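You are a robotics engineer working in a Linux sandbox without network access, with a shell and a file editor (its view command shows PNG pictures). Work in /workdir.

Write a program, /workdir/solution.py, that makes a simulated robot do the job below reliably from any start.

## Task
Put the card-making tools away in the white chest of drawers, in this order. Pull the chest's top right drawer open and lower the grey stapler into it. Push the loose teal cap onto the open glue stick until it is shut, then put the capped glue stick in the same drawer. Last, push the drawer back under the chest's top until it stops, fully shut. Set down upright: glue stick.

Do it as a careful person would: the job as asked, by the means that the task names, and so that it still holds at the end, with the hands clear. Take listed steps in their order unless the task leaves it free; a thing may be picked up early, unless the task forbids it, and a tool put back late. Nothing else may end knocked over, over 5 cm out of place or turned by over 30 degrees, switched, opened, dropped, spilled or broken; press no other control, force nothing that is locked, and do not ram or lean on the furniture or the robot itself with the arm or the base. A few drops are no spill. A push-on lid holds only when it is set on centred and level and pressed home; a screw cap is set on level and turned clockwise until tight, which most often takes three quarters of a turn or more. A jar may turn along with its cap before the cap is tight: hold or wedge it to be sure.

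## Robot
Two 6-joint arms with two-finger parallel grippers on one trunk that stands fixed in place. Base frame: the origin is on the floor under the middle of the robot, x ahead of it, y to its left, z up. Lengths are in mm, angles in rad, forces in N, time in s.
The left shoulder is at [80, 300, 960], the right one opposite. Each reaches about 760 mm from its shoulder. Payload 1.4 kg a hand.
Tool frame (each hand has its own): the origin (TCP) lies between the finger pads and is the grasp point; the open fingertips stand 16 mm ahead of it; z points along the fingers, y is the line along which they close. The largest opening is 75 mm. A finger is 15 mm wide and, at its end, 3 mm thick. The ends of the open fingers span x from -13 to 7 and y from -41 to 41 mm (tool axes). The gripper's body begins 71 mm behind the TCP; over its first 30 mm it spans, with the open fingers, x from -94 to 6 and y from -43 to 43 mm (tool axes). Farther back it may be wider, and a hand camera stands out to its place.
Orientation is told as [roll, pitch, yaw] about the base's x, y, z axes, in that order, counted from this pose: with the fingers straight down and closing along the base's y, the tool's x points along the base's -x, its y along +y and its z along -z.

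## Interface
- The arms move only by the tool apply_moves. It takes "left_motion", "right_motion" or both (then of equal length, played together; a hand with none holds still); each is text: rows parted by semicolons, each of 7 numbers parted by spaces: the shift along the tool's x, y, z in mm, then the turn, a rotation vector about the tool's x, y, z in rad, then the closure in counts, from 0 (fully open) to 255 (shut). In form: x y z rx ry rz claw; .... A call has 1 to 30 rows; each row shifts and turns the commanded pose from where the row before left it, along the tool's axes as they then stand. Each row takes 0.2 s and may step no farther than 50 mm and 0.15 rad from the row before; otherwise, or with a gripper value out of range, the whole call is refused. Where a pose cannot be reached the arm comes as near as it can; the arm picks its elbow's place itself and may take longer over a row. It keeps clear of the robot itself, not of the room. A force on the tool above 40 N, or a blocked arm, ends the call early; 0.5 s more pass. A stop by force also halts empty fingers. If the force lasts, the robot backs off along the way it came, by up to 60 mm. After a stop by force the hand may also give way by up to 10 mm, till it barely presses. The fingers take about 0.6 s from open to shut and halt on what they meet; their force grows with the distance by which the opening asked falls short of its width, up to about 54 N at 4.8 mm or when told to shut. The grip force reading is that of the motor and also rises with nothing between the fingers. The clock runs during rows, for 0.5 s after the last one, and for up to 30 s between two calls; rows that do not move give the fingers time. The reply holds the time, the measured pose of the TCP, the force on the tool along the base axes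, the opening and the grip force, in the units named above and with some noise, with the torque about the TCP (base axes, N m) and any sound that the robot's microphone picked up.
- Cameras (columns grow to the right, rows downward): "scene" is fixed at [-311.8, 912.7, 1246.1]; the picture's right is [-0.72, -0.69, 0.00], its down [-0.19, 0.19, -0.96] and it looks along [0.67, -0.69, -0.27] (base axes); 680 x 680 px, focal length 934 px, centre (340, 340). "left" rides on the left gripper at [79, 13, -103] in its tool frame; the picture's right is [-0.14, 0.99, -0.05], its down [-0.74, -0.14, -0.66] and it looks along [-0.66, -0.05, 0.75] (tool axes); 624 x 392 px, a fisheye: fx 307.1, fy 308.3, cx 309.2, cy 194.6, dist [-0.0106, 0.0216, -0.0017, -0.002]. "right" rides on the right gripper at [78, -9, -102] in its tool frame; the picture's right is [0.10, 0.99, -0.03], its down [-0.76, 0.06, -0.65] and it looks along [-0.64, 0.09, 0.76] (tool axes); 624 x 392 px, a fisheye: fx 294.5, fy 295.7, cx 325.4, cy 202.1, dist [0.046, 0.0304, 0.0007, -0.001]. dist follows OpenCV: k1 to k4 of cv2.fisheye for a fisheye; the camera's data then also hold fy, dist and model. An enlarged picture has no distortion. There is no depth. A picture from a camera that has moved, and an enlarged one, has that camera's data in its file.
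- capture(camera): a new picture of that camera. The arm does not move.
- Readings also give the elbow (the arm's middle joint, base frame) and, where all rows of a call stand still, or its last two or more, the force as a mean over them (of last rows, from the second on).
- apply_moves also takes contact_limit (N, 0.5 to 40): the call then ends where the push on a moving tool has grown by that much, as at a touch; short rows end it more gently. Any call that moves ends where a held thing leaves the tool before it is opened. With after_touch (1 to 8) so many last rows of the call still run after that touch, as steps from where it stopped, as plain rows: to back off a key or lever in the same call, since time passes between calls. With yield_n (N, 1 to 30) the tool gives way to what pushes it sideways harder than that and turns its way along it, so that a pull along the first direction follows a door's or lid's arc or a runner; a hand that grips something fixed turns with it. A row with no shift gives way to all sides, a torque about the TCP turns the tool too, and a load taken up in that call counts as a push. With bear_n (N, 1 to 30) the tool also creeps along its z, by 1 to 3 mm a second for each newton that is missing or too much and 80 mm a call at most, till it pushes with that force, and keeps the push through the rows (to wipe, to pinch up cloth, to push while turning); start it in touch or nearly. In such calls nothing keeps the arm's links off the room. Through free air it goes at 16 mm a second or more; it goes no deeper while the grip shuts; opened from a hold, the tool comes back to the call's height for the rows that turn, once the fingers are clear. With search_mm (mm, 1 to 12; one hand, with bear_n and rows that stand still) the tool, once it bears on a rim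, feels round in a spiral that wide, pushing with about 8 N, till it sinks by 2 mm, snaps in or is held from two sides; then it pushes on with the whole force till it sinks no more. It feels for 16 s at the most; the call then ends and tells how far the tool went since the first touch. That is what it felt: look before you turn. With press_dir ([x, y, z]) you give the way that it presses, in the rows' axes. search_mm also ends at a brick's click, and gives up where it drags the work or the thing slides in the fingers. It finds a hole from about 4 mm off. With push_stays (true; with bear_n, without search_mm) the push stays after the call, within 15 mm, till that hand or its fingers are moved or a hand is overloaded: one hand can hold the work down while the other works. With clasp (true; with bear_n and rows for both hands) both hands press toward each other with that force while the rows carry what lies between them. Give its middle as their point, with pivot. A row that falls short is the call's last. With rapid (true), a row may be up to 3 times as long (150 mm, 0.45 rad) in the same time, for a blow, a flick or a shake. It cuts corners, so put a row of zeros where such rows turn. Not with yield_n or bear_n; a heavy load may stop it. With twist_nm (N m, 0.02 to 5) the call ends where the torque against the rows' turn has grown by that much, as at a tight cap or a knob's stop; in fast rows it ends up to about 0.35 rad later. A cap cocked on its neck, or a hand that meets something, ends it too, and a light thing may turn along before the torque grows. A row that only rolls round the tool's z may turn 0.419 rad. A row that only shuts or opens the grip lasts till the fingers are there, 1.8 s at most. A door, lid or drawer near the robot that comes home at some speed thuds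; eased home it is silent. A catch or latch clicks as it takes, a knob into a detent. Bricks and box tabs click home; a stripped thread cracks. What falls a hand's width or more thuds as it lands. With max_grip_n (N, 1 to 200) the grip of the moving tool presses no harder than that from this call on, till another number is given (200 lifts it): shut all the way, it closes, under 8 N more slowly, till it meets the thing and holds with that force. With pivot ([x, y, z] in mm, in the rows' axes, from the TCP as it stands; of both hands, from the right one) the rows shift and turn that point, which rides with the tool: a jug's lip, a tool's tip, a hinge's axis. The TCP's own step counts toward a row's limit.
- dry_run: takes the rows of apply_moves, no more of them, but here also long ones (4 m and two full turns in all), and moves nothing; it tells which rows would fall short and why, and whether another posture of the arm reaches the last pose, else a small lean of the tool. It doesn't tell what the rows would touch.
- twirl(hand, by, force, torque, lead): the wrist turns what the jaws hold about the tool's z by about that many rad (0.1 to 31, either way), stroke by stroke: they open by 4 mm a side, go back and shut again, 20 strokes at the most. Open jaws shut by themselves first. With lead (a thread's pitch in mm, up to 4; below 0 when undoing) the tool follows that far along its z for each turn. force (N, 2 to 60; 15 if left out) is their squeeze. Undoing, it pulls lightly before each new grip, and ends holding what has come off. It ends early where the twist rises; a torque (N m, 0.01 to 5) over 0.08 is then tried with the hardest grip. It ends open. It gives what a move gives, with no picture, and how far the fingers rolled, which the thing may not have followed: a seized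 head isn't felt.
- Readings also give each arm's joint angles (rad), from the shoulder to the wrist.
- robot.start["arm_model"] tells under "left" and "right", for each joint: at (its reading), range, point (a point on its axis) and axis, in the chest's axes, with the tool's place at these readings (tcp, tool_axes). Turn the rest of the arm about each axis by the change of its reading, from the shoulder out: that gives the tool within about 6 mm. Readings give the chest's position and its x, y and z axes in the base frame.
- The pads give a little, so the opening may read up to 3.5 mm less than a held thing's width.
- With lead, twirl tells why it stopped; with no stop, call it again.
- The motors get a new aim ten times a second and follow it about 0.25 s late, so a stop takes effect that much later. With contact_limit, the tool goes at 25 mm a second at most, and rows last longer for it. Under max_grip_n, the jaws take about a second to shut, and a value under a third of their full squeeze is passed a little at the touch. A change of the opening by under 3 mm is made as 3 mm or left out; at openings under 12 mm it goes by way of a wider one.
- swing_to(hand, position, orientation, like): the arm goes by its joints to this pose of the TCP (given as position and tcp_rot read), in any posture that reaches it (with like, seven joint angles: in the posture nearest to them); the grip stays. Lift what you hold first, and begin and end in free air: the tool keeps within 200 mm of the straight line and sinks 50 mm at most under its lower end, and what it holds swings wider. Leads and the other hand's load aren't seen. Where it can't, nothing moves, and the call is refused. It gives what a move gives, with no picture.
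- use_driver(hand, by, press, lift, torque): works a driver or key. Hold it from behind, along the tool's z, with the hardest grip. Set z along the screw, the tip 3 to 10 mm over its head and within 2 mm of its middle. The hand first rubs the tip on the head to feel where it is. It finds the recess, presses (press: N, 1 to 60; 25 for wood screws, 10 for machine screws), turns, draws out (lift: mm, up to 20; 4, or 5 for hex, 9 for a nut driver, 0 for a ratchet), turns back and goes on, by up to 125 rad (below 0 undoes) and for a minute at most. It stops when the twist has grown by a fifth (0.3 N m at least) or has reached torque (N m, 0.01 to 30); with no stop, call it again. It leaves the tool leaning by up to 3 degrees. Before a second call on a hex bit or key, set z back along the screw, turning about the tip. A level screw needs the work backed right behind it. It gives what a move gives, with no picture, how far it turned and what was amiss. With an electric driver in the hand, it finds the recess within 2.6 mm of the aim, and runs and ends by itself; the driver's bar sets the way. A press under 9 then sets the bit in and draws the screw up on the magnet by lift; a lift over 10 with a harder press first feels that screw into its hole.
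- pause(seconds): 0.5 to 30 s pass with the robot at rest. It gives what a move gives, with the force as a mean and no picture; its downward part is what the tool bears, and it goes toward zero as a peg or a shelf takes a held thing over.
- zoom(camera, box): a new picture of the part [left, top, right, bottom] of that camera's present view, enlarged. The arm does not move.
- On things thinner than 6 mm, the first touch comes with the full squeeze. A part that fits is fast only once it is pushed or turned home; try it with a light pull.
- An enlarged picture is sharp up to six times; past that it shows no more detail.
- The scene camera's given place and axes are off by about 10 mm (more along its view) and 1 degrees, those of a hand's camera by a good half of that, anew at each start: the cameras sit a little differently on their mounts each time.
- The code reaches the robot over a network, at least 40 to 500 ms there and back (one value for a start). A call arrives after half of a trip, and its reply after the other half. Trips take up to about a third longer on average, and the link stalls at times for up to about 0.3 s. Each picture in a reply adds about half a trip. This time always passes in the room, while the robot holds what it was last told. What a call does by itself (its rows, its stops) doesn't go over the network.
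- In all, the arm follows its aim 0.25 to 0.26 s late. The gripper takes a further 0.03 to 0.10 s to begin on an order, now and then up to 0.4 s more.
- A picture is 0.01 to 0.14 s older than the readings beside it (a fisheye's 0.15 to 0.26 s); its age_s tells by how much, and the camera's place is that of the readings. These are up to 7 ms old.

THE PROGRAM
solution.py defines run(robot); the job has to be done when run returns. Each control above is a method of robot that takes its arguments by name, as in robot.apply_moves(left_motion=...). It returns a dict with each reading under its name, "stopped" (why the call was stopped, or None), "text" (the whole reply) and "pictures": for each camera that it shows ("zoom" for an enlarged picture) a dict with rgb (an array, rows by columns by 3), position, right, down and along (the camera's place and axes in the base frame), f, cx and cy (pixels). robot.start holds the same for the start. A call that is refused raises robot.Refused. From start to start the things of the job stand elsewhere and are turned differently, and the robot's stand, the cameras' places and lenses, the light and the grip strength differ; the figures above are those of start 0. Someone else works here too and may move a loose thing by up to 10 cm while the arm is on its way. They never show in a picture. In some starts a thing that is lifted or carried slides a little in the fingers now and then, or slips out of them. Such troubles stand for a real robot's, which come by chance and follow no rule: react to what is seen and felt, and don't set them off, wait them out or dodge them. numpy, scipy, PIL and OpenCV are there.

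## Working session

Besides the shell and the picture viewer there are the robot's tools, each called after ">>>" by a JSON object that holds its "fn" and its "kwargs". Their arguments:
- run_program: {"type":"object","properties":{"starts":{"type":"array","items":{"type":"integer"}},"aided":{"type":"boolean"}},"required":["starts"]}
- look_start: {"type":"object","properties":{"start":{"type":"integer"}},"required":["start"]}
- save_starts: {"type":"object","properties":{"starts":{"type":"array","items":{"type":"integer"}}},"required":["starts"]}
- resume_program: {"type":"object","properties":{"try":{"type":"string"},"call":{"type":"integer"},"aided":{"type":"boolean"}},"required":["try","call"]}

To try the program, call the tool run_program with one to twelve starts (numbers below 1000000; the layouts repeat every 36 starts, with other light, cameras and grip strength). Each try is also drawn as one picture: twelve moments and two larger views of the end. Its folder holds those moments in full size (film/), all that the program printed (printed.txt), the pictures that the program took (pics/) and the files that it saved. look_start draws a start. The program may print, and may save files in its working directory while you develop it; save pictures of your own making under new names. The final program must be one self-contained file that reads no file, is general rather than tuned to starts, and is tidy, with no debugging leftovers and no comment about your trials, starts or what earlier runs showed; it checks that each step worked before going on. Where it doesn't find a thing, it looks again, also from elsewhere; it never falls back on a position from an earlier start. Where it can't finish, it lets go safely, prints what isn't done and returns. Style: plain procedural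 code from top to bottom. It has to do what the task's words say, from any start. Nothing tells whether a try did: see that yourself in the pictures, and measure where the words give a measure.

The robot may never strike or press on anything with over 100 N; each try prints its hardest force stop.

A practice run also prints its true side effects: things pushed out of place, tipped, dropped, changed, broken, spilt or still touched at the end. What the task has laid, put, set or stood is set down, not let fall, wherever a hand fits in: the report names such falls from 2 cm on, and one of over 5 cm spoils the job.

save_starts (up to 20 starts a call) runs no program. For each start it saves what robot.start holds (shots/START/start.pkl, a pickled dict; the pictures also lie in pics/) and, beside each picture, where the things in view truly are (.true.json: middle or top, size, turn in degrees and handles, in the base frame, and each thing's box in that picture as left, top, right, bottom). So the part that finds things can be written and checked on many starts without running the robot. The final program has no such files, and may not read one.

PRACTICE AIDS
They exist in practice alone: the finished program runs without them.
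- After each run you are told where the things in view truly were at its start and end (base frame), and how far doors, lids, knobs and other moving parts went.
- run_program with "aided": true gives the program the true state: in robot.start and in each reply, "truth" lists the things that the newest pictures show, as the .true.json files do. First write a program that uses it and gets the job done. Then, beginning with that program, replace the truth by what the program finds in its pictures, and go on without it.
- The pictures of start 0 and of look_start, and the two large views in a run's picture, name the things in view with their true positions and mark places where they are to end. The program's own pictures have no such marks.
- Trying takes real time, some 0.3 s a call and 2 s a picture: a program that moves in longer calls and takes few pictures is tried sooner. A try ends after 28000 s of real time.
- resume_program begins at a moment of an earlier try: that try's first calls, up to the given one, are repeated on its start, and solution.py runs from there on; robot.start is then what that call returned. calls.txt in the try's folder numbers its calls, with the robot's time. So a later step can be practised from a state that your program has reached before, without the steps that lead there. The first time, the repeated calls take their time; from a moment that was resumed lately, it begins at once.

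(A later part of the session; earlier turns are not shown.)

```bash
cd /workdir && cat src/f_move.py src/h_run.py src/dev_note.py
```

```text
# ---------------------------------------------------------------- planning to move a thing

TILTS = np.arange(0, 1.01, 0.1)
LIFT = 25.0
SMALL_SLIDE = 12


def load_of(thing, tilt):
    """Balls, in tool axes, that cover a thing held at this tilt."""
    radius = thing.width / 2
    along = np.linspace(-1, 1, 7) * (STAPLER[0] / 2 - radius + 3) if thing.bands is None else [0]
    middles = grid(along, [0], np.linspace(radius, thing.height - radius, 3) - thing.hold).reshape(-1, 3)
    return np.c_[middles @ attitude(0.0, tilt), np.full(len(middles), radius)]


def astride(thing, tools):
    """The TCP's place where the open fingers stand on both sides of a thing while its near end is still in view."""
    return thing.foot + thing.hold * UP + 28 * (thing.bands is None) * unit(tools[..., 0] * [1, 1, 0])


def over(thing, tools):
    """The TCP's place from which the fingers, still clear of a thing, go straight ahead to stand astride it."""
    return astride(thing, tools) - (thing.height - thing.hold + 38) * tools[..., 2]


def above(job, thing, feet):
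    """The TCP's place straight over a thing, clear of it and of the chest's top."""
    height = np.maximum(feet[..., 2:] + thing.height + 32, job.chest.origin[2] + thing.hold + LIFT)
    return feet * [1, 1, 0] + height * UP


def ways_to_take(job, name, opening):
    """For each of the tilts: the cost of the best grasp, and its tool axes."""
    thing = job.things[name]
    if thing.bands is None:
        tilt, end, skew, lean = choices(TILTS, [0, np.pi], np.arange(-0.6, 0.61, 0.15), [-0.2, 0, 0.2])
        heading, costs = thing.yaw + end + skew, 3 * np.abs(skew) + 3 * np.abs(lean)
    else:
        tilt, skew, lean = choices(TILTS, np.arange(-1.5, 1.51, 0.15), [0])
        heading, costs = azimuth(job.arm, thing.foot) + skew, skew ** 2 / 4
    tools = attitude(heading, tilt, 0.0, lean)
    place = thing.foot + thing.hold * UP
    places = np.stack(np.broadcast_arrays(over(thing, tools), astride(thing, tools), place, place + LIFT * UP), 1)
    costs = (costs + strain(job.arm, obstacles(job, [name]), places, tools[:, None], opening, low=18)).reshape(len(TILTS), -1)
    return costs.min(1), tools.reshape(len(TILTS), -1, 3, 3)[range(len(TILTS)), costs.argmin(1)]


def way_to_put(job, name, tilt, spots, costs):
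    """The cost of the best way to set a thing, held at this tilt, on one of the spots; that spot; the tool axes."""
    thing, blocks = job.things[name], obstacles(job, [name])
    load = load_of(thing, tilt)
    number, skew = choices(range(len(spots)), np.arange(-1.6, 1.61, 0.1 if thing.bands is None else 0.4))
    feet, costs = spots[number.astype(int)], costs[number.astype(int)] + skew ** 2 / 10
    tools = attitude(azimuth(job.arm, feet) + skew, tilt)
    place = feet + thing.hold * UP
    places = np.linspace(place, above(job, thing, feet), 4, axis=1)
    balls = places[:, :, None] + 18 * UP + (load[:, :3] @ tools.swapaxes(1, 2))[:, None]
    fits = np.isfinite(costs) & ((gap_to(blocks, balls) - load[:, 3]).min((1, 2)) > 8)
    costs[~fits] = np.inf
    if fits.any():
        costs[fits] += strain(job.arm, blocks, places[fits], tools[fits, None], thing.width + 16, load=load, low=18)
    return costs.min(), feet[costs.argmin()], tools[costs.argmin()]


def plan_grasp(job, name, cost_after):
    """The tool axes and the tilt of the grasp that costs least, together with what follows."""
    takes, tools = ways_to_take(job, name, min(75, job.things[name].width + 32))
    takes += (TILTS - 0.2) ** 2
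    totals = np.full(len(TILTS), np.inf)
    for k in takes.argsort():
        if takes[k] < totals.min():
            totals[k] = takes[k] + cost_after(TILTS[k])
    best = cheapest(totals, f'move the {name}')
    note('move', name, TILTS[best], takes[best], totals[best])  # DEV
    return tools[best], TILTS[best]


def spots_in_drawer(job):
    spots = grid(np.arange(-104, 105, 13), np.arange(90, job.opened, 10), [DRAWER_FLOOR]).reshape(-1, 3)
    return bar_at(job, job.opened) + spots @ job.chest.axes.T


def unevenness(views, spots):
    """By how much the colour changes round each spot: much where something lies there or the spot isn't seen."""
    ring = np.vstack([[0, 0, 0], 21 * level(np.arange(8) * np.pi / 4)])
    colours = agreed([shown_at(view, cv2.blur(view.blue, (5, 5)), spots[:, None] + ring) for view in views], least=1)
    return np.nan_to_num(np.ptp(colours, axis=1), nan=0.2)


def places_in_drawer(job, name):
    """Spots in the open drawer and their costs: the stapler goes in the middle, the stick on an even patch."""
    spots = spots_in_drawer(job)
    across = np.abs((spots - job.handle) @ job.chest.axes[:, 0])
    return spots, across / 100 if name == 'stapler' else 8 * unevenness(job.drawer_views, spots) - across / 200


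def places_on_top(job, name):
    """Spots on the chest's top and their costs: low where it is even, near the arm and away from all else."""
    spots = in_room(job.chest, grid(np.arange(-320, 300, 20), np.arange(40, 200, 20), [0]).reshape(-1, 3))
    costs = 4 * unevenness(job.survey, spots) + awkwardness(job, name, spots)
    costs += np.linalg.norm(spots - job.things[name].foot, axis=1) / 600
    best = costs.argsort()[:40]
    return spots[best], costs[best]


def awkwardness(job, name, feet):
    """How hard it is to work on a round thing that stands there; from 1 on it had better be moved."""
    reach = np.linalg.norm((feet - job.arm.points[0])[..., :2], axis=-1)
    gap = gap_to([block_of(thing) for other, thing in job.things.items() if other != name], feet + 20 * UP)
    depth = on_chest(job.chest, feet)[..., 1]
    return np.maximum([(reach - 420) / 120, (330 - reach) / 60, (100 - gap) / 50, (depth - 80) / 40], 0).sum(0)


# ---------------------------------------------------------------- moving a thing

def take(job, name, cost_after):
    """Grip a thing and lift it a little. cost_after(tilt) tells how well a tilt of the hand suits what follows."""
    arm = job.arm
    for _ in range(4):
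        thing = locate(job, name)
        tool, tilt = plan_grasp(job, name, cost_after)
        if reach_round(job, thing, tool):
            break
    else:
        raise Failed(f'the {name} does not keep still')
    place = thing.foot + thing.hold * UP
    glide(arm, place, tool, 8)
    settle(arm)
    note('before grip', miss(arm), truly(job, *TRUE_NAMES))  # DEV
    here, axes = pose_now(arm)
    width = grip(arm, 0, 20 if thing.bands == OPEN_STICK else 200)
    note('gripped', width, miss(arm))  # DEV
    if abs(width - thing.width) > 9:
        raise Failed(f'the fingers missed the {name}')
    note_hold(job, name, tilt, (thing.foot - here) @ axes * [1, 0, 1])
    glide(arm, place + LIFT * UP, tool, 5, push=WEIGHTS.get(name, 0.2) * UP)
    settle(arm, 4)
    note('lifted', truly(job, *TRUE_NAMES))  # DEV
    check_hold(job)


def reach_round(job, thing, tool):
    """Bring the open fingers down on both sides of a thing. False if it is no longer where it was seen."""
    arm = job.arm
    travel(job, over(thing, tool), tool)
    grip(arm, thing.width + 32)
    settle(arm)
    if not is_in_place(job, thing):
        return False
    glide(arm, astride(thing, tool), tool, 8)
    note('astride', miss(arm))  # DEV
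    if np.linalg.norm(miss(arm)) < 9 and is_in_place(job, thing):
        return True
    glide(arm, over(thing, tool), tool, 8)
    return False


TRUE_NAMES = 'stapler', 'glue stick', 'glue stick cap'  # DEV
WEIGHTS = {'stapler': 2.6, 'cap': 0.0}


def is_in_place(job, thing):
    """Whether a new view, from where the hand is, shows the thing about where it was last seen. Notes its place."""
    views = [look(job.arm)]
    if thing.bands is None:
        found = fit_stapler(views, np.r_[thing.foot, thing.yaw])
    else:
        found = find_round(views, thing.bands, thing.foot + grid(*[np.arange(-12, 13, 3)] * 2, [0]), [thing.size])
    note('in place', found if found is None else found[:3] - thing.foot)  # DEV
    if found is None or np.linalg.norm(found[:2] - thing.foot[:2]) > 8:
        return False
    thing.foot = found[:3]
    return True


def edges_at(arm, view, points):
    """The edges that a view shows at points in tool axes: complex numbers of twice their direction, up to 1 long."""
    down, right = np.gradient(cv2.GaussianBlur(np.log(view.rgb + 12.0), (0, 0), 1.2), axis=(0, 1))
    edges = ((right + 1j * down) ** 2).mean(2)
    edges *= view.free / (np.abs(edges) + 0.0016)
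    place, axes = tool_in(arm, view)
    pixels = project(view, place + points @ axes.T)
    return sample(edges.real, pixels) + 1j * sample(edges.imag, pixels)


def note_hold(job, name, tilt, foot):
    """Note how a thing sits in the fingers: the hand's tilt that has it upright, its foot in tool axes, and its looks."""
    thing = job.things[name]
    if thing.bands is None:
        skin = grid(np.arange(-82, 83), np.arange(-23, 23.1, 0.5), [48])
    else:
        skin = grid([-0.4 * thing.width], np.arange(-8, 9), np.arange(-8, min(thing.height, BODY[1] * thing.size) + 8, 0.5))
    skin = foot + skin.reshape(-1, 3) @ attitude(0.0, tilt)
    edges = edges_at(job.arm, look(job.arm), skin)
    job.held = SimpleNamespace(name=name, tilt=tilt, foot=foot, skin=skin, edges=edges, slid=0)


def slide_in_hand(job):
    """How far the held thing has slid down in the fingers since it was gripped. Notes where it sits now."""
    held, up, slides = job.held, attitude(0.0, job.held.tilt)[2], np.arange(-6, 37)
    edges = edges_at(job.arm, look(job.arm), held.skin - slides[:, None, None] * up)
    likeness = (edges @ held.edges.conj()).real * (1 - np.abs(slides - held.slid) / 150)
    more = slides[likeness.argmax()] - held.slid
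    note('slid', held.name, held.slid + more, likeness.max() / (np.abs(held.edges) ** 2).sum(), likeness[np.abs(slides - held.slid - more) > 6].max() / (np.abs(held.edges) ** 2).sum())  # DEV
    held.foot, held.slid = held.foot - more * up, held.slid + more
    job.things[held.name].hold += more
    return held.slid


def spot_below(job):
    """The spot on the chest's top straight under the held thing, or None if it can't be set down there."""
    thing, (place, tool) = job.things[job.held.name], forward(job.arm, job.arm.goal)[:2]
    foot = np.r_[(place + tool @ job.held.foot)[:2], job.chest.origin[2]]
    across, depth, _ = on_chest(job.chest, foot)
    gap = gap_to([block_of(other) for other in job.things.values() if other is not thing], foot + 20 * UP)
    clear = abs(across) < job.chest.width / 2 - 30 and depth > 30 and gap > (80 if thing.bands is None else 40)
    return foot if clear or np.linalg.norm(foot - thing.foot) < 15 else None


def check_hold(job):
    """Allow for a slide in the fingers. After a large one the thing is to be gripped anew, where it can be set down."""
    if slide_in_hand(job) > SMALL_SLIDE and spot_below(job) is not None:
        raise Failed(f'the {job.held.name} slid in the fingers')


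def look_in_hand(job):
    """See how a round thing sits in the fingers: notes its foot and the tilt that has it upright."""
    arm, held = job.arm, job.held
    thing, (place, axes) = job.things[held.name], pose_now(arm)
    view = look_closely(arm, place + axes @ held.foot + thing.height / 2 * UP, 1.7 * thing.size)
    place, axes = tool_in(arm, view)
    start = np.r_[place + axes @ held.foot, thing.size, 0, 0]
    ahead = level(heading_of(axes))
    spread = np.vstack([np.diag([2, 2, 5, 1, 0.02, 0.02]), 0.12 * np.r_[-thing.hold * ahead, 0, ahead[:2]]])
    values, seen = fit_outline([view], round_outline(thing.bands), start, spread, (14, 8, 4, 2, 1))
    job.log.append((view, start, values, arm.reply.get('truth')))  # DEV
    note('in hand', seen, (values[:3] - place) @ axes - held.foot, values[4:] @ ahead[:2], truly(job, *TRUE_NAMES))  # DEV
    if seen < 0.5 or not is_free(view, project(view, values[None, :3]))[0]:
        return False
    axis = np.r_[values[4:], 1] @ axes
    held.foot, held.tilt = (values[:3] - place) @ axes, np.arctan2(-axis[0], -axis[2])
    return True


def heading_of(tool):
    return np.arctan2(-tool[0, 1], tool[1, 1])


def stance(arm, place, tool):
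    """A pose as its place, its heading's angle from straight outward, and its lean."""
    return np.r_[place, np.angle(np.exp(1j * (heading_of(tool) - azimuth(arm, place)))), np.arcsin(tool[2, 1])]


def carry(job, foot, tool):
    """Carry the held thing to over a spot: upright, by way of one more place, and as low as the way is clear."""
    arm, name, tilt = job.arm, job.held.name, job.held.tilt
    thing = job.things[name]
    start = stance(arm, *forward(arm, arm.goal)[:2])
    end = stance(arm, np.r_[foot[:2], max(foot[2], job.chest.origin[2]) + thing.hold + LIFT], tool)
    x, y, rise, share = choices(*[np.arange(-150, 151, 50)] * 2, [0, 35, 60, 95], [0.15, 0.5, 0.85])
    first, via = np.tile(start, (len(x), 1)), start + share[:, None] * (end - start)
    first[:, 2] += rise
    via[:, :3] = np.c_[via[:, 0] + x, via[:, 1] + y, np.maximum(first[:, 2], end[2])]
    last = np.where([0, 0, 1, 0, 0], via, end)
    stages = np.concatenate([np.linspace(first, via, 10, axis=1), np.linspace(via, last, 10, axis=1)[:, 1:]], 1)
    tools = attitude(azimuth(arm, stages) + stages[..., 3], tilt, 0.0, stages[..., 4])
    costs = strain(arm, obstacles(job, [name]), stages[..., :3], tools, thing.width, load=load_of(thing, tilt))
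    best = cheapest(2 * costs + np.hypot(x, y) / 500 + rise / 150 + np.abs(share - 0.5) / 10, f'carry the {name}')
    note('carry', costs[best], x[best], y[best], rise[best], share[best])  # DEV
    path = [[arm.goal]]
    for place, axes in [*zip(stages[best, :, :3], tools[best]), (end[:3], tool)]:
        path.append(straight(arm, path[-1][-1], place, axes, 16))
    path = np.vstack(path)
    length = np.linalg.norm(np.diff(forward(arm, path)[0], axis=0), axis=1).sum()
    for stretch in np.array_split(path, int(length / 110) + 1):
        follow(arm, stretch)
        check_hold(job)


def feel_down(arm, place, tool):
    """Sink through a place in short steps till the hand is held up. Returns how far over the place it then is."""
    heights = []
    for aim in np.arange(np.clip(pose_now(arm)[0][2] - place[2], 0, 16), -55, -4):
        glide(arm, place + aim * UP, tool, 2.5 if heights else 9)
        heights.append(pose_now(arm)[0][2] - place[2])
        if len(heights) > 3 and heights[-4] - heights[-1] < 4.5:
            break
    note('feel', np.array(heights).round(1))  # DEV
    return heights[-1]


def set_down(job, foot, tool):
    """Lower the held thing onto the spot under it till it stands, let go and rise."""
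    arm, held = job.arm, job.held
    thing = job.things[held.name]
    if not -40 < feel_down(arm, foot - tool @ held.foot, tool) < (45 if thing.bands is None else 25):
        raise Failed(f'the {held.name} does not come to rest where it should')
    note('down', miss(arm), truly(job, *TRUE_NAMES))  # DEV
    glide(arm, forward(arm, arm.goal)[0] + 7 * UP, tool, 2.5)
    place, axes = pose_now(arm)
    grip(arm, thing.width + 16)
    thing.foot, thing.yaw = np.r_[(place + axes @ held.foot)[:2], foot[2]], heading_of(axes)
    job.held = None
    glide(arm, above(job, thing, foot), tool, 9)
    arm.sag = np.zeros(6)
    note('left', truly(job, *TRUE_NAMES))  # DEV


def put(job, spots, costs):
    """Carry the held thing to the best of the spots and set it down there."""
    arm, held = job.arm, job.held
    thing = job.things[held.name]
    for _ in range(3):
        tilt = held.tilt
        cost, foot, tool = way_to_put(job, held.name, tilt, spots, costs)
        cheapest(np.array([cost]), f'set the {held.name} down')
        note('put', cost, tilt, (foot - bar_at(job, job.opened)) @ job.chest.axes, heading_of(job.chest.axes.T @ tool))  # DEV
        carry(job, foot, tool)
        settle(arm, 4)
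        if thing.bands is None or not look_in_hand(job) or abs(held.tilt - tilt) < 0.1:
            break
    set_down(job, foot, tool)


def move(job, name, spots, costs):
    if job.held is None:
        take(job, name, lambda tilt: way_to_put(job, name, tilt, spots, costs)[0])
    put(job, spots, costs)


# ---------------------------------------------------------------- the job

def look_in_drawer(job, turns):
    """Views of the open drawer, cut down to what shows through its open top."""
    views = look_at(job, spots_in_drawer(job).mean(0), 170, turns, 0.0)
    for view in views:
        eye = (view.place - bar_at(job, job.opened)) @ job.chest.axes
        rays = sight_lines(view, grid(*map(range, view.free.shape))[..., ::-1]) @ view.axes.T @ job.chest.axes
        low, high = (eye + rays * (height - eye[2]) / rays[..., 2:] for height in (57, 88))
        view.free &= (np.abs(low[..., 0]) < 130) & (high[..., 1] > 58) & (high[..., 1] < job.opened + 26)
    return views


def stow(job, name):
    """Put a thing in the drawer, unless it has been put there already."""
    if name in job.on_top:
        move(job, name, *places_in_drawer(job, name))
        job.on_top.remove(name)
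    return job.things[name]


def stow_stapler(job):
    """True if the stapler then shows as a dark strip where it was set down."""
    stapler = stow(job, 'stapler')
    job.drawer_views = look_in_drawer(job, (-0.5 + 0.25 * job.mishaps, 0.5))
    strips = stapler.foot + grid(np.arange(-50, 51, 5), [0, -45, 45], [25])[:, :, 0] @ about(2, stapler.yaw).T
    light = np.vstack([shown_at(view, view.light, strips) for view in job.drawer_views])
    note('IN DRAWER', agreed(light[:, 0]) / agreed(light[:, 1:].ravel(), 0.8))  # DEV
    return agreed(light[:, 0]) < 0.75 * agreed(light[:, 1:].ravel(), 0.8)


def stow_stick(job):
    """True if its cap then shows, from two sides, where that of the standing stick belongs."""
    stick = stow(job, CAPPED)
    cap = stick.foot + stick.size * UP
    near = cap + grid(*[np.arange(-45, 46, 3)] * 2, [0])
    teal = np.min([shown_at(view, view.teal, near) for view in look_at(job, cap, 90 + 30 * job.mishaps)], 0)
    note('IN DRAWER', np.nanmax(teal), (teal > 0.15).mean())  # DEV
    return (teal > 0.15).any()


def draw_back(job):
    arm = job.arm
    angle = azimuth(arm, job.chest.origin) / 2
    travel(job, arm.points[0] * [1, 1, 0] + 245 * level(angle) + 1050 * UP, attitude(angle, 0.4))
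    return True


def let_go(job):
    """After a mishap: set down on the chest's top what is still held, or else open the fingers and rise."""
    arm, held = job.arm, job.held
    place, tool = forward(arm, arm.goal)[:2]
    if held is None or reading(arm, 'grip_width') < 15:
        job.held = None
        if reading(arm, 'grip_width') > 3:
            grip(arm, reading(arm, 'grip_width') + 20)
        glide(arm, place - 20 * tool[:, 2] + 20 * UP, tool, 6, push=np.zeros(3))
    elif spot_below(job) is not None:
        set_down(job, spot_below(job), tool)
    else:
        under_top = max(job.chest.origin[2] - (place + tool @ held.foot)[2], 0)
        glide(arm, place + (under_top + 30) * UP, tool, 6)
        put(job, *places_on_top(job, held.name))


def attempt(job, step):
    """Do a step, anew after each mishap, till its check holds."""
    for job.mishaps in range(5):
        trouble = 'it did not come right'
        try:
            if step(job):
                return
        except (Failed, job.robot.Refused) as mishap:
            trouble = mishap
        note('MISHAP', step.__name__, trouble, truly(job, *TRUE_NAMES)); print('MISHAP', step.__name__, str(trouble)[:90])  # DEV
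        try:
            let_go(job)
        except (Failed, job.robot.Refused) as mishap:
            trouble = mishap
            note('MISHAP let go', mishap); print('MISHAP let go', str(mishap)[:90])  # DEV
    raise Failed(trouble)


def run(robot):
    arm, idle_arm = (new_arm(robot, side) for side in likely_sides(robot))
    job = SimpleNamespace(robot=robot, arm=arm, idle_arm=idle_arm, chest=None, things={}, held=None,
                          on_top=['stapler', 'glue stick', 'cap'])
    job.log = []  # DEV
    steps = {'find the chest': survey, 'open the drawer': open_drawer, 'put the stapler in': stow_stapler,
             'cap the glue stick': cap_stick, 'put the glue stick in': stow_stick, 'shut the drawer': shut_drawer}
    for done, step in enumerate(steps.values()):
        note('STEP', step.__name__)  # DEV
        try:
            attempt(job, step)
        except Failed as trouble:
            print(f"Not done: {', '.join(list(steps)[done:])} ({trouble}).")
            break
    if done:
        with suppress(Failed):
            attempt(job, draw_back)
    import pickle; job.arm.robot = job.robot = job.idle_arm.robot = job.survey = None; pickle.dump(job, open('log.pkl', 'wb'))  # DEV


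def note(*things):  # DEV
    text = ' '.join(np.array2string(np.asarray(t), precision=2, suppress_small=True, max_line_width=300) if isinstance(t, (np.ndarray, float, np.floating)) else str(t) for t in things)  # DEV
    if globals().get('OFFLINE'): print(text)  # DEV
    else: open('notes.txt', 'a').write(text + '\n')  # DEV
def truly(job, *names):  # DEV
    T = {t['name']: t for t in job.arm.reply.get('truth', [])}  # DEV
    return ' '.join(str(T[n]['now']) if 'now' in T[n] else str([int(v) for v in T[n]['centre']] + [T[n]['tilt']]) for n in names if n in T)  # DEV
def trace(arm):  # DEV
    p, R = pose_now(arm); r = arm.reply  # DEV
    for t in r.get('truth', []):  # DEV
        if t['name'] in TRUE_NAMES and np.linalg.norm(t['centre'] - p) < 90 and arm.claw == 255:  # DEV
            open('trace.txt', 'a').write('%.1f %s z%.0f %s tilt %s w%s f%s %s\n' % (r['t'], t['name'], p[2], ((t['centre'] - p) @ about(2, heading_of(R))).round(), t['tilt'], reading(arm, 'grip_width'), reading(arm, 'grip_force'), reading(arm, 'ft_force').round()))  # DEV
```

```bash
cd /workdir && cat src/a_core.py src/b_camera.py
```

```text
from contextlib import suppress
from types import SimpleNamespace

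import cv2
import numpy as np
from scipy import ndimage
from scipy.optimize import least_squares
from scipy.sparse.csgraph import dijkstra
from scipy.spatial.transform import Rotation

UP = np.array([0.0, 0.0, 1.0])
DOWN = np.diag([-1.0, 1.0, -1.0])  # the tool's axes with the fingers straight down
JOINTS = [0, 1, 3, 4, 5, 6]  # the readings that belong to real joints


class Failed(Exception):
    """A step of the job could not be done."""


class NoRoom(Failed):
    """A move was not begun, because the arm can't make it safely."""


# ---------------------------------------------------------------- kinematics

def turn(vector):
    return Rotation.from_rotvec(np.reshape(vector, (-1, 3))).as_matrix().reshape(np.shape(vector) + (3,))


def about(axis, angle):
    return turn(np.multiply.outer(angle, np.eye(3)[axis]))


def turn_of(matrix):
    return Rotation.from_matrix(matrix).as_rotvec()


def unit(v):
    return v / np.linalg.norm(v, axis=-1, keepdims=True)


def attitude(heading, tilt, spin=0.0, lean=0.0):
    """Tool axes: fingers tilted from straight down toward the heading, leant aside, then spun."""
    return about(2, heading) @ about(0, lean) @ about(1, -tilt) @ DOWN @ about(2, spin)


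def new_arm(robot, side):
    """All that is known of one arm: its model, its last readings and what it was last told."""
    start = robot.start
    model = start['arm_model'][side]
    trunk, origin = np.array(start['chest axes']), np.array(start['chest position'])
    arm = SimpleNamespace(
        robot=robot, side=side, reply=start, claw=0,
        at=np.array(model['at'])[JOINTS], limits=np.array(model['range'])[JOINTS].T,
        points=np.array(model['point'])[JOINTS] @ trunk + origin,
        axes=unit(np.array(model['axis'])[JOINTS] @ trunk),
        tcp=np.array(model['tcp']) @ trunk + origin,
        tool=turn(turn_of((np.array(model['tool_axes']) @ trunk).T)),
        offsets=np.zeros(6), sag=np.zeros(6), push=np.zeros(3), white=np.full(3, 180.0))
    arm.told, arm.goal, arm.lead = arm.at.copy(), arm.at.copy(), np.zeros(6)
    picture = start['pictures'][side]
    arm.stated_mount = (arm.tool.T @ (picture['position'] - arm.tcp), arm.tool.T @ camera_axes(picture))
    arm.mount = arm.stated_mount
    return arm


def camera_axes(picture):
    return turn(turn_of(np.c_[picture['right'], picture['down'], picture['along']]))


def forward(arm, joints):
    """TCP, tool axes, joint points and joint axes for joint angles (any leading shape)."""
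    joints = np.asarray(joints, float)
    angles = joints.reshape(-1, 6) - arm.at
    rot, shift = np.tile(np.eye(3), (len(angles), 1, 1)), np.zeros((len(angles), 3))
    points, axes = [], []
    for point, axis, angle in zip(arm.points, arm.axes, angles.T):
        points.append(rot @ point + shift)
        axes.append(rot @ axis)
        rot = rot @ turn(angle[:, None] * axis)
        shift = points[-1] - rot @ point
    parts = rot @ arm.tcp + shift, rot @ arm.tool, np.stack(points, 1), np.stack(axes, 1)
    return [part.reshape(joints.shape[:-1] + part.shape[1:]) for part in parts]


def inverse(arm, places, tools):
    """Joint angles for poses (any leading shape) and the angle left to the nearest limit (-1: no way)."""
    shape = np.broadcast_shapes(np.shape(places)[:-1], np.shape(tools)[:-2])
    places = np.broadcast_to(places, shape + (3,)).reshape(-1, 3)
    tools = np.broadcast_to(tools, shape + (3, 3)).reshape(-1, 3, 3)
    joints = np.tile([0.0, 0.5, 1.4, 0.5, np.pi / 2, 0.0], (len(places), 1))
    wrist = places + tools @ WRIST - arm.points[0]
    joints[:, 0] = np.arctan2(wrist[:, 1], wrist[:, 0]) * arm.axes[0, 2]
    busy = np.arange(len(places))
    for _ in range(25):
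        tcp, tool, points, axes = forward(arm, joints[busy])
        miss = np.c_[places[busy] - tcp, 200 * turn_of(tools[busy] @ tool.swapaxes(1, 2))]
        rates = np.concatenate([np.cross(axes, tcp[:, None] - points), 200 * axes], 2)
        step = np.linalg.solve(rates @ rates.swapaxes(1, 2) + 9 * np.eye(6), rates @ miss[..., None])[..., 0]
        step /= np.maximum(1, np.abs(step).max(1, keepdims=True) / 0.5)
        joints[busy] = np.clip(joints[busy] + step, *arm.limits)
        busy = busy[np.linalg.norm(miss, axis=1) > 0.02]
        if not len(busy):
            break
    spare = np.minimum(joints - arm.limits[0], arm.limits[1] - joints).min(1)
    spare = np.minimum(spare, joints[:, 2] - ELBOW_STRAIGHT)
    spare[busy] = -1
    return joints.reshape(shape + (6,)), spare.reshape(shape)


WRIST = np.array([-44.0, 0.0, -166.0])  # where the last two joint axes meet, in tool axes
ELBOW_STRAIGHT = 0.35


def reading(arm, name):
    return np.array(arm.reply[f'{arm.side}_{name}'])


def joints_now(arm):
    """The joints' true angles: as read, plus the calibrated offsets."""
    tool = Rotation.from_euler('xyz', reading(arm, 'tcp_rot')).as_matrix() @ DOWN
    return inverse(arm, reading(arm, 'position'), tool)[0] + arm.offsets


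def pose_now(arm):
    return forward(arm, joints_now(arm))[:2]


# ---------------------------------------------------------------- motion

def send(arm, aims, **options):
    """Play motor aims, one a row. Returns why the arm stopped early, or None."""
    aims = np.vstack([arm.told, np.clip(aims, arm.limits[0] + 0.005, arm.limits[1] - 0.005)])
    aims = np.vstack([between(arm, start, end, 35) for start, end in zip(aims, aims[1:])])
    for first in range(0, len(aims), 30):
        part = np.vstack([arm.told, aims[first:first + 30]])
        places, tools = forward(arm, part)[:2]
        back = tools[:-1].swapaxes(1, 2)
        rows = np.c_[(back @ np.diff(places, axis=0)[..., None])[..., 0], turn_of(back @ tools[1:])]
        text = '; '.join(' '.join(f'{v:.5f}' for v in row) + f' {arm.claw}' for row in rows)
        arm.reply = arm.robot.apply_moves(**{f'{arm.side}_motion': text}, **options)
        arm.told = part[-1]
        trace(arm)  # DEV
        if arm.reply['stopped'] or 'out of reach' in arm.reply['text']:
            arm.told = joints_now(arm) - arm.offsets
            note([line for line in arm.reply['text'].split('\n') if 'out of reach' in line])  # DEV
            return arm.reply['stopped'] or 'the arm fell short of a pose'
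    return None


def between(arm, start, end, step=30.0):
    """Joint angles from start to end, close enough together to be rows."""
    places, tools = forward(arm, np.linspace(start, end, 11))[:2]
    far = np.linalg.norm(np.diff(places, axis=0), axis=1).max() / step
    wide = np.linalg.norm(turn_of(tools[:-1].swapaxes(1, 2) @ tools[1:]), axis=1).max() / (step / 250)
    return np.linspace(start, end, int(10 * max(far, wide)) + 2)[1:]


LAG = np.array([3.0, 7.0, 7.5, 5.0, 5.5, 5.0]) / 1000  # how far friction holds a moving joint back
MOST_SAG = np.array([0.03, 0.03, 0.03, 0.07, 0.07, 0.07])
STIFFNESS = np.array([80.0, 80.0, 80.0, 10.0, 10.0, 10.0]) * 1000  # N mm / rad


def give_under(arm, joints, force):
    """How far the soft joints give way to a force on the TCP."""
    tcp, _, points, axes = forward(arm, joints)
    return np.cross(axes, tcp - points) @ force / STIFFNESS


def follow(arm, path, push=None, rest=1):
    """Go through true joint angles, aiming ahead for friction, sag and the force that the hand is to exert."""
    pushes = np.linspace(arm.push, arm.push if push is None else push, len(path) + 1)[1:]
    aims = []
    for joints, force in zip(path, pushes):
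        arm.lead = np.clip(arm.lead + 3 * (joints - arm.goal), -LAG, LAG)
        arm.goal, arm.push = joints, force
        aims.append(joints - arm.offsets + arm.sag + arm.lead + give_under(arm, joints, force))
    stopped = send(arm, np.array(aims + aims[-1:] * rest))
    if stopped:
        arm.goal, arm.lead, arm.push = joints_now(arm), np.zeros(6), np.zeros(3)
        raise Failed(stopped)


def straight(arm, start, place, tool, step):
    """Joint angles along a straight line of the TCP, step mm apart."""
    here, held = forward(arm, start)[:2]
    swing = turn_of(tool @ held.T)
    count = int(max(np.linalg.norm(place - here), 250 * np.linalg.norm(swing)) / step) + 1
    share = np.linspace(0, 1, count + 1)[1:, None]
    path, spare = inverse(arm, here + share * (place - here), turn(share * swing) @ held)
    if spare.min() < 0 or np.abs(np.diff(np.vstack([start, path]), axis=0)).max() > 0.5:
        raise NoRoom('a place is out of reach')
    return path


def glide(arm, place, tool, step=12.0, **options):
    follow(arm, straight(arm, arm.goal, place, tool, step), **options)


def miss(arm):
    """The way from where the TCP is to where it should be."""
    return forward(arm, arm.goal)[0] - pose_now(arm)[0]


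def settle(arm, within=2.5):
    """In free air, learn by how much the joints rest off their aims, and make up for it."""
    for _ in range(4):
        if np.linalg.norm(miss(arm)) < within:
            return
        error = arm.goal - joints_now(arm)
        arm.sag = np.clip(arm.sag + 0.5 * error, -MOST_SAG, MOST_SAG)
        arm.lead = np.clip(arm.lead + 2 * error, -LAG, LAG)
        follow(arm, [arm.goal])


def relax(arm):
    """Stay where the hand is and cease to push."""
    follow(arm, np.linspace(arm.goal, joints_now(arm), 4 + int(np.linalg.norm(arm.push) / 2)), push=np.zeros(3))


def grip(arm, opening, force=200):
    arm.claw = int(round(np.clip(255 * (1 - opening / 75), 0, 255)))
    send(arm, np.tile(arm.told, (2, 1)), max_grip_n=force)
    return float(reading(arm, 'grip_width'))


# ---------------------------------------------------------------- cameras

def as_view(arm, picture):
    """A hand camera's picture, with the joint readings and the opening that it was taken at."""
    tool = camera_axes(picture) @ arm.stated_mount[1].T
    read = inverse(arm, picture['position'] - tool @ arm.stated_mount[0], tool)[0]
    view = SimpleNamespace(
        rgb=picture['rgb'], read=read, opening=float(reading(arm, 'grip_width')), dist=picture.get('dist'),
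        focal=np.array([picture['f'], picture.get('fy', picture['f'])]),
        centre=np.array([picture['cx'], picture['cy']]) - 0.5)
    view.place, view.axes = camera_pose(arm, read)
    view.free = free_of_gripper(arm, view)
    add_colour_maps(view, arm.white)
    return view


def add_colour_maps(view, white):
    """How light each pixel is (1 for white), how blue and how teal (0 for grey).

    tint is like teal, but mixes evenly across a blurred edge.
    """
    rgb = cv2.GaussianBlur(view.rgb / white, (0, 0), 0.6).astype(np.float32)
    red, green, blue = np.moveaxis(rgb, 2, 0)
    strongest = rgb.max(2) + 0.07
    excess = np.minimum(green, blue) - red - 0.5 * np.abs(green - blue)
    view.light, view.blue, view.teal = rgb.mean(2), (blue - red) / strongest, excess / strongest
    view.black = np.clip((0.3 - view.light) / 0.12, 0, 1) * (view.blue < 0.25)
    view.tint = 2 * excess / cv2.blur(strongest, (2 * int(view.focal[0] / 25) + 1,) * 2)


def white_of(pictures):
    """The colour that white has in a camera's pictures: that of their lightest parts."""
    pixels = np.reshape(pictures, (-1, 3))[::7]
    light = pixels.min(1)
    return np.median(pixels[light >= np.percentile(light, 90)], axis=0)


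def camera_pose(arm, read):
    place, tool = forward(arm, read + arm.offsets)[:2]
    return place + tool @ arm.mount[0], tool @ arm.mount[1]


def tool_in(arm, view):
    """The TCP and the tool's axes that belong to a view's camera pose."""
    tool = view.axes @ arm.mount[1].T
    return view.place - tool @ arm.mount[0], tool


def project(view, points):
    """Pixels of points in space; what lies behind the camera comes out far off the picture."""
    local = (points - view.place) @ view.axes
    aside = np.maximum(np.linalg.norm(local[..., :2], axis=-1, keepdims=True), 1e-9)
    angle = np.arctan2(aside, local[..., 2:])
    if view.dist is None:
        radius = np.tan(np.minimum(angle, 1.5))
    else:
        radius = np.where(angle < 1.3, angle * np.polyval(np.r_[view.dist[::-1], 1], angle ** 2), 3 * angle)
    return local[..., :2] / aside * radius * view.focal + view.centre


def sight_lines(view, pixels):
    """Unit rays through pixels, in the camera's own axes."""
    flat = (np.asarray(pixels, float) - view.centre) / view.focal
    radius = np.maximum(np.linalg.norm(flat, axis=-1, keepdims=True), 1e-9)
    angle = np.arctan(radius)
    if view.dist is not None:
        for _ in range(12):
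            angle = radius / np.polyval(np.r_[view.dist[::-1], 1], angle ** 2)
    return np.concatenate([flat / radius * np.sin(angle), np.cos(angle)], -1)


def free_of_gripper(arm, view):
    """The pixels that show the room, not the fingers, the gripper's body or the rim of the lens."""
    place, tool = tool_in(arm, view)
    half = view.opening / 2
    solids = [[(x, y, z) for x in (-94, 10) for y in (-48, 48) for z in (-62, -95)]]
    for side in (-1, 1):
        tip = [(x, side * (half + y), 18) for x in (-9, 9) for y in (-2, 5)]
        root = [(x, side * (half + y), -66) for x, y in ((9, -2), (9, 32), (-94, -2), (-94, 12))]
        solids.append(tip + root)
    free = np.ones(view.rgb.shape[:2], np.uint8)
    for corners in map(np.array, solids):
        share = np.linspace(0, 1, 7)[:, None, None, None]
        filled = (corners[:, None] * share + corners * (1 - share)).reshape(-1, 3)
        cv2.fillConvexPoly(free, cv2.convexHull(project(view, place + filled @ tool.T).astype(np.int32)), 0)
    if view.dist is not None:
        rows, columns = np.indices(free.shape)
        free[np.hypot(columns - view.centre[0], rows - view.centre[1]) > 1.04 * view.focal[0]] = 0
    return free


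def sample(image, pixels, outside=0.0):
    return ndimage.map_coordinates(image, [pixels[..., 1], pixels[..., 0]], float, order=1, cval=outside)


def is_free(view, pixels):
    return sample(view.free, pixels) > 0.99


def look(arm):
    return as_view(arm, arm.robot.capture(camera=arm.side)['pictures'][arm.side])


def look_closely(arm, point, size):
    """An enlarged view of what lies within size mm round a point."""
    whole = as_view(arm, arm.robot.start['pictures'][arm.side])
    whole.place, whole.axes = camera_pose(arm, joints_now(arm) - arm.offsets)
    corner = np.array(whole.rgb.shape[1::-1])
    half = min(corner.min() / 2, size / 2 * whole.focal[0] / np.linalg.norm(point - whole.place))
    middle = np.clip(project(whole, point), half, corner - half)
    box = [int(v) for v in np.r_[middle - half, middle + half]]
    return as_view(arm, arm.robot.zoom(camera=arm.side, box=box)['pictures']['zoom'])


# ---------------------------------------------------------------- self-calibration

def features(view):
    """Rays and descriptions of the picture's distinct spots."""
    grey = cv2.cvtColor(view.rgb, cv2.COLOR_RGB2GRAY)
    grey = (255 * np.clip(grey / np.percentile(grey, 99.5), 0, 1) ** 0.7).astype(np.uint8)
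    finder = cv2.SIFT_create(700, contrastThreshold=0.012, edgeThreshold=7, enable_precise_upscale=True)
    spots, looks = finder.detectAndCompute(grey, cv2.erode(view.free, np.ones((21, 21), np.uint8)))
    if len(spots) < 2:
        return np.zeros((0, 3)), np.zeros((0, 128))
    return sight_lines(view, [spot.pt for spot in spots]), unit(np.sqrt(looks))


def ray_gap(place_a, ray_a, place_b, ray_b):
    """The angle by which two rays miss each other."""
    base = unit(place_b - place_a)
    across_a, across_b = np.cross(base, ray_a), np.cross(base, ray_b)
    return (across_a * ray_b).sum(-1) / np.sqrt((across_a ** 2).sum(-1) + (across_b ** 2).sum(-1))


def match_features(views, found, gate):
    """Pairs of spots that look alike and whose rays nearly meet: view numbers and rays of both."""
    pairs = []
    for a, (rays_a, looks_a) in enumerate(found):
        for b, (rays_b, looks_b) in enumerate(found[:a]):
            if min(len(rays_a), len(rays_b)) < 2:
                continue
            unlike = np.sqrt(np.maximum(2 - 2 * looks_a @ looks_b.T, 0))
            best, second = np.partition(unlike, 1, axis=1)[:, :2].T
            i, k = np.arange(len(best)), unlike.argmin(1)
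            gap = ray_gap(views[a].place, rays_a @ views[a].axes.T, views[b].place, rays_b[k] @ views[b].axes.T)
            good = (best < 0.8 * second) & (best < 0.5) & (unlike.argmin(0)[k] == i) & (np.abs(gap) < gate)
            pairs.append((np.full(good.sum(), a), rays_a[good], np.full(good.sum(), b), rays_b[k[good]]))
    return [np.concatenate(part) for part in zip(*pairs)]


def fingertip_rays(arm, views):
    """Rays to the two open fingertips: they stay dark in every view while the room passes behind them."""
    view = views[0]
    place, tool = tool_in(arm, view)
    grey = np.percentile([v.rgb.mean(2) for v in views], 80, axis=0)
    grid = np.stack(np.meshgrid(*[np.arange(-45, 45, 0.25)] * 2), -1)
    rays = []
    for tip in FINGERTIPS:
        end, inside = project(view, place + np.array([tip, tip * [1, 1.05, -0.8]]) @ tool.T)
        patch = sample(grey, end + grid)
        dark = ndimage.label(patch < 0.65 * np.percentile(patch, 2) + 0.35 * np.median(patch))[0]
        pixels = end + grid[dark == np.bincount(dark[dark > 0]).argmax()]
        ahead = pixels @ unit(end - inside)
        rays.append(sight_lines(view, pixels[ahead > ahead.max() - view.focal[0] / 80].mean(0)))
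    return np.array(rays)


FINGERTIPS = np.array([[5.0, -39.1, 14.0], [5.0, 39.1, 14.0]])


def calibrate(arm, views):
    """Find the joints' offsets and the camera's mount that make the views agree. True if they do."""
    found = [features(view) for view in views]
    tips = fingertip_rays(arm, views)
    read = np.array([view.read for view in views])
    play = np.tile([0.0015, 0.001, 0.001, 0.002, 0.002, 0.002], len(views))
    spread = np.r_[0.01, 0.01, 0.04, 0.04, 0.06, [8.0] * 3, [0.007] * 3, play]

    def gaps(values, pairs):
        error = values * spread
        arm.offsets = np.r_[0, error[:5]]
        arm.mount = (arm.stated_mount[0] + error[5:8], turn(error[8:11]) @ arm.stated_mount[1])
        places, axes = camera_pose(arm, read + error[11:].reshape(-1, 6))
        for view, place, axis in zip(views, places, axes):
            view.place, view.axes = place, axis
        a, rays_a, b, rays_b = pairs
        return ray_gap(places[a], np.einsum('nij,nj->ni', axes[a], rays_a),
                       places[b], np.einsum('nij,nj->ni', axes[b], rays_b))

    def cost(values, pairs, noise):
        gap = gaps(values, pairs) / noise
        tip_gap = (unit(FINGERTIPS - arm.mount[0]) @ arm.mount[1] - tips).ravel() / 0.0015
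        return np.r_[np.sign(gap) * np.sqrt(np.log1p(gap ** 2)), tip_gap, values]

    values = np.zeros(len(spread))
    for gate, noise in ((0.15, 0.01), (0.03, 0.003), (0.006, 0.0015)):
        pairs = match_features(views, found, gate)
        values = least_squares(cost, values, args=(pairs, noise), max_nfev=15).x
        left = np.abs(gaps(values, pairs))
    arm.white = white_of([view.rgb for view in views])
    for view in views:
        view.free = free_of_gripper(arm, view)
        add_colour_maps(view, arm.white)
    note('calibrate', (left < 0.002).sum(), len(left), np.median(left) * 1000, np.degrees(arm.offsets), values[5:11], np.abs(values).max())  # DEV
    return (left < 0.002).sum() > 200 and np.abs(values).max() < 6
```

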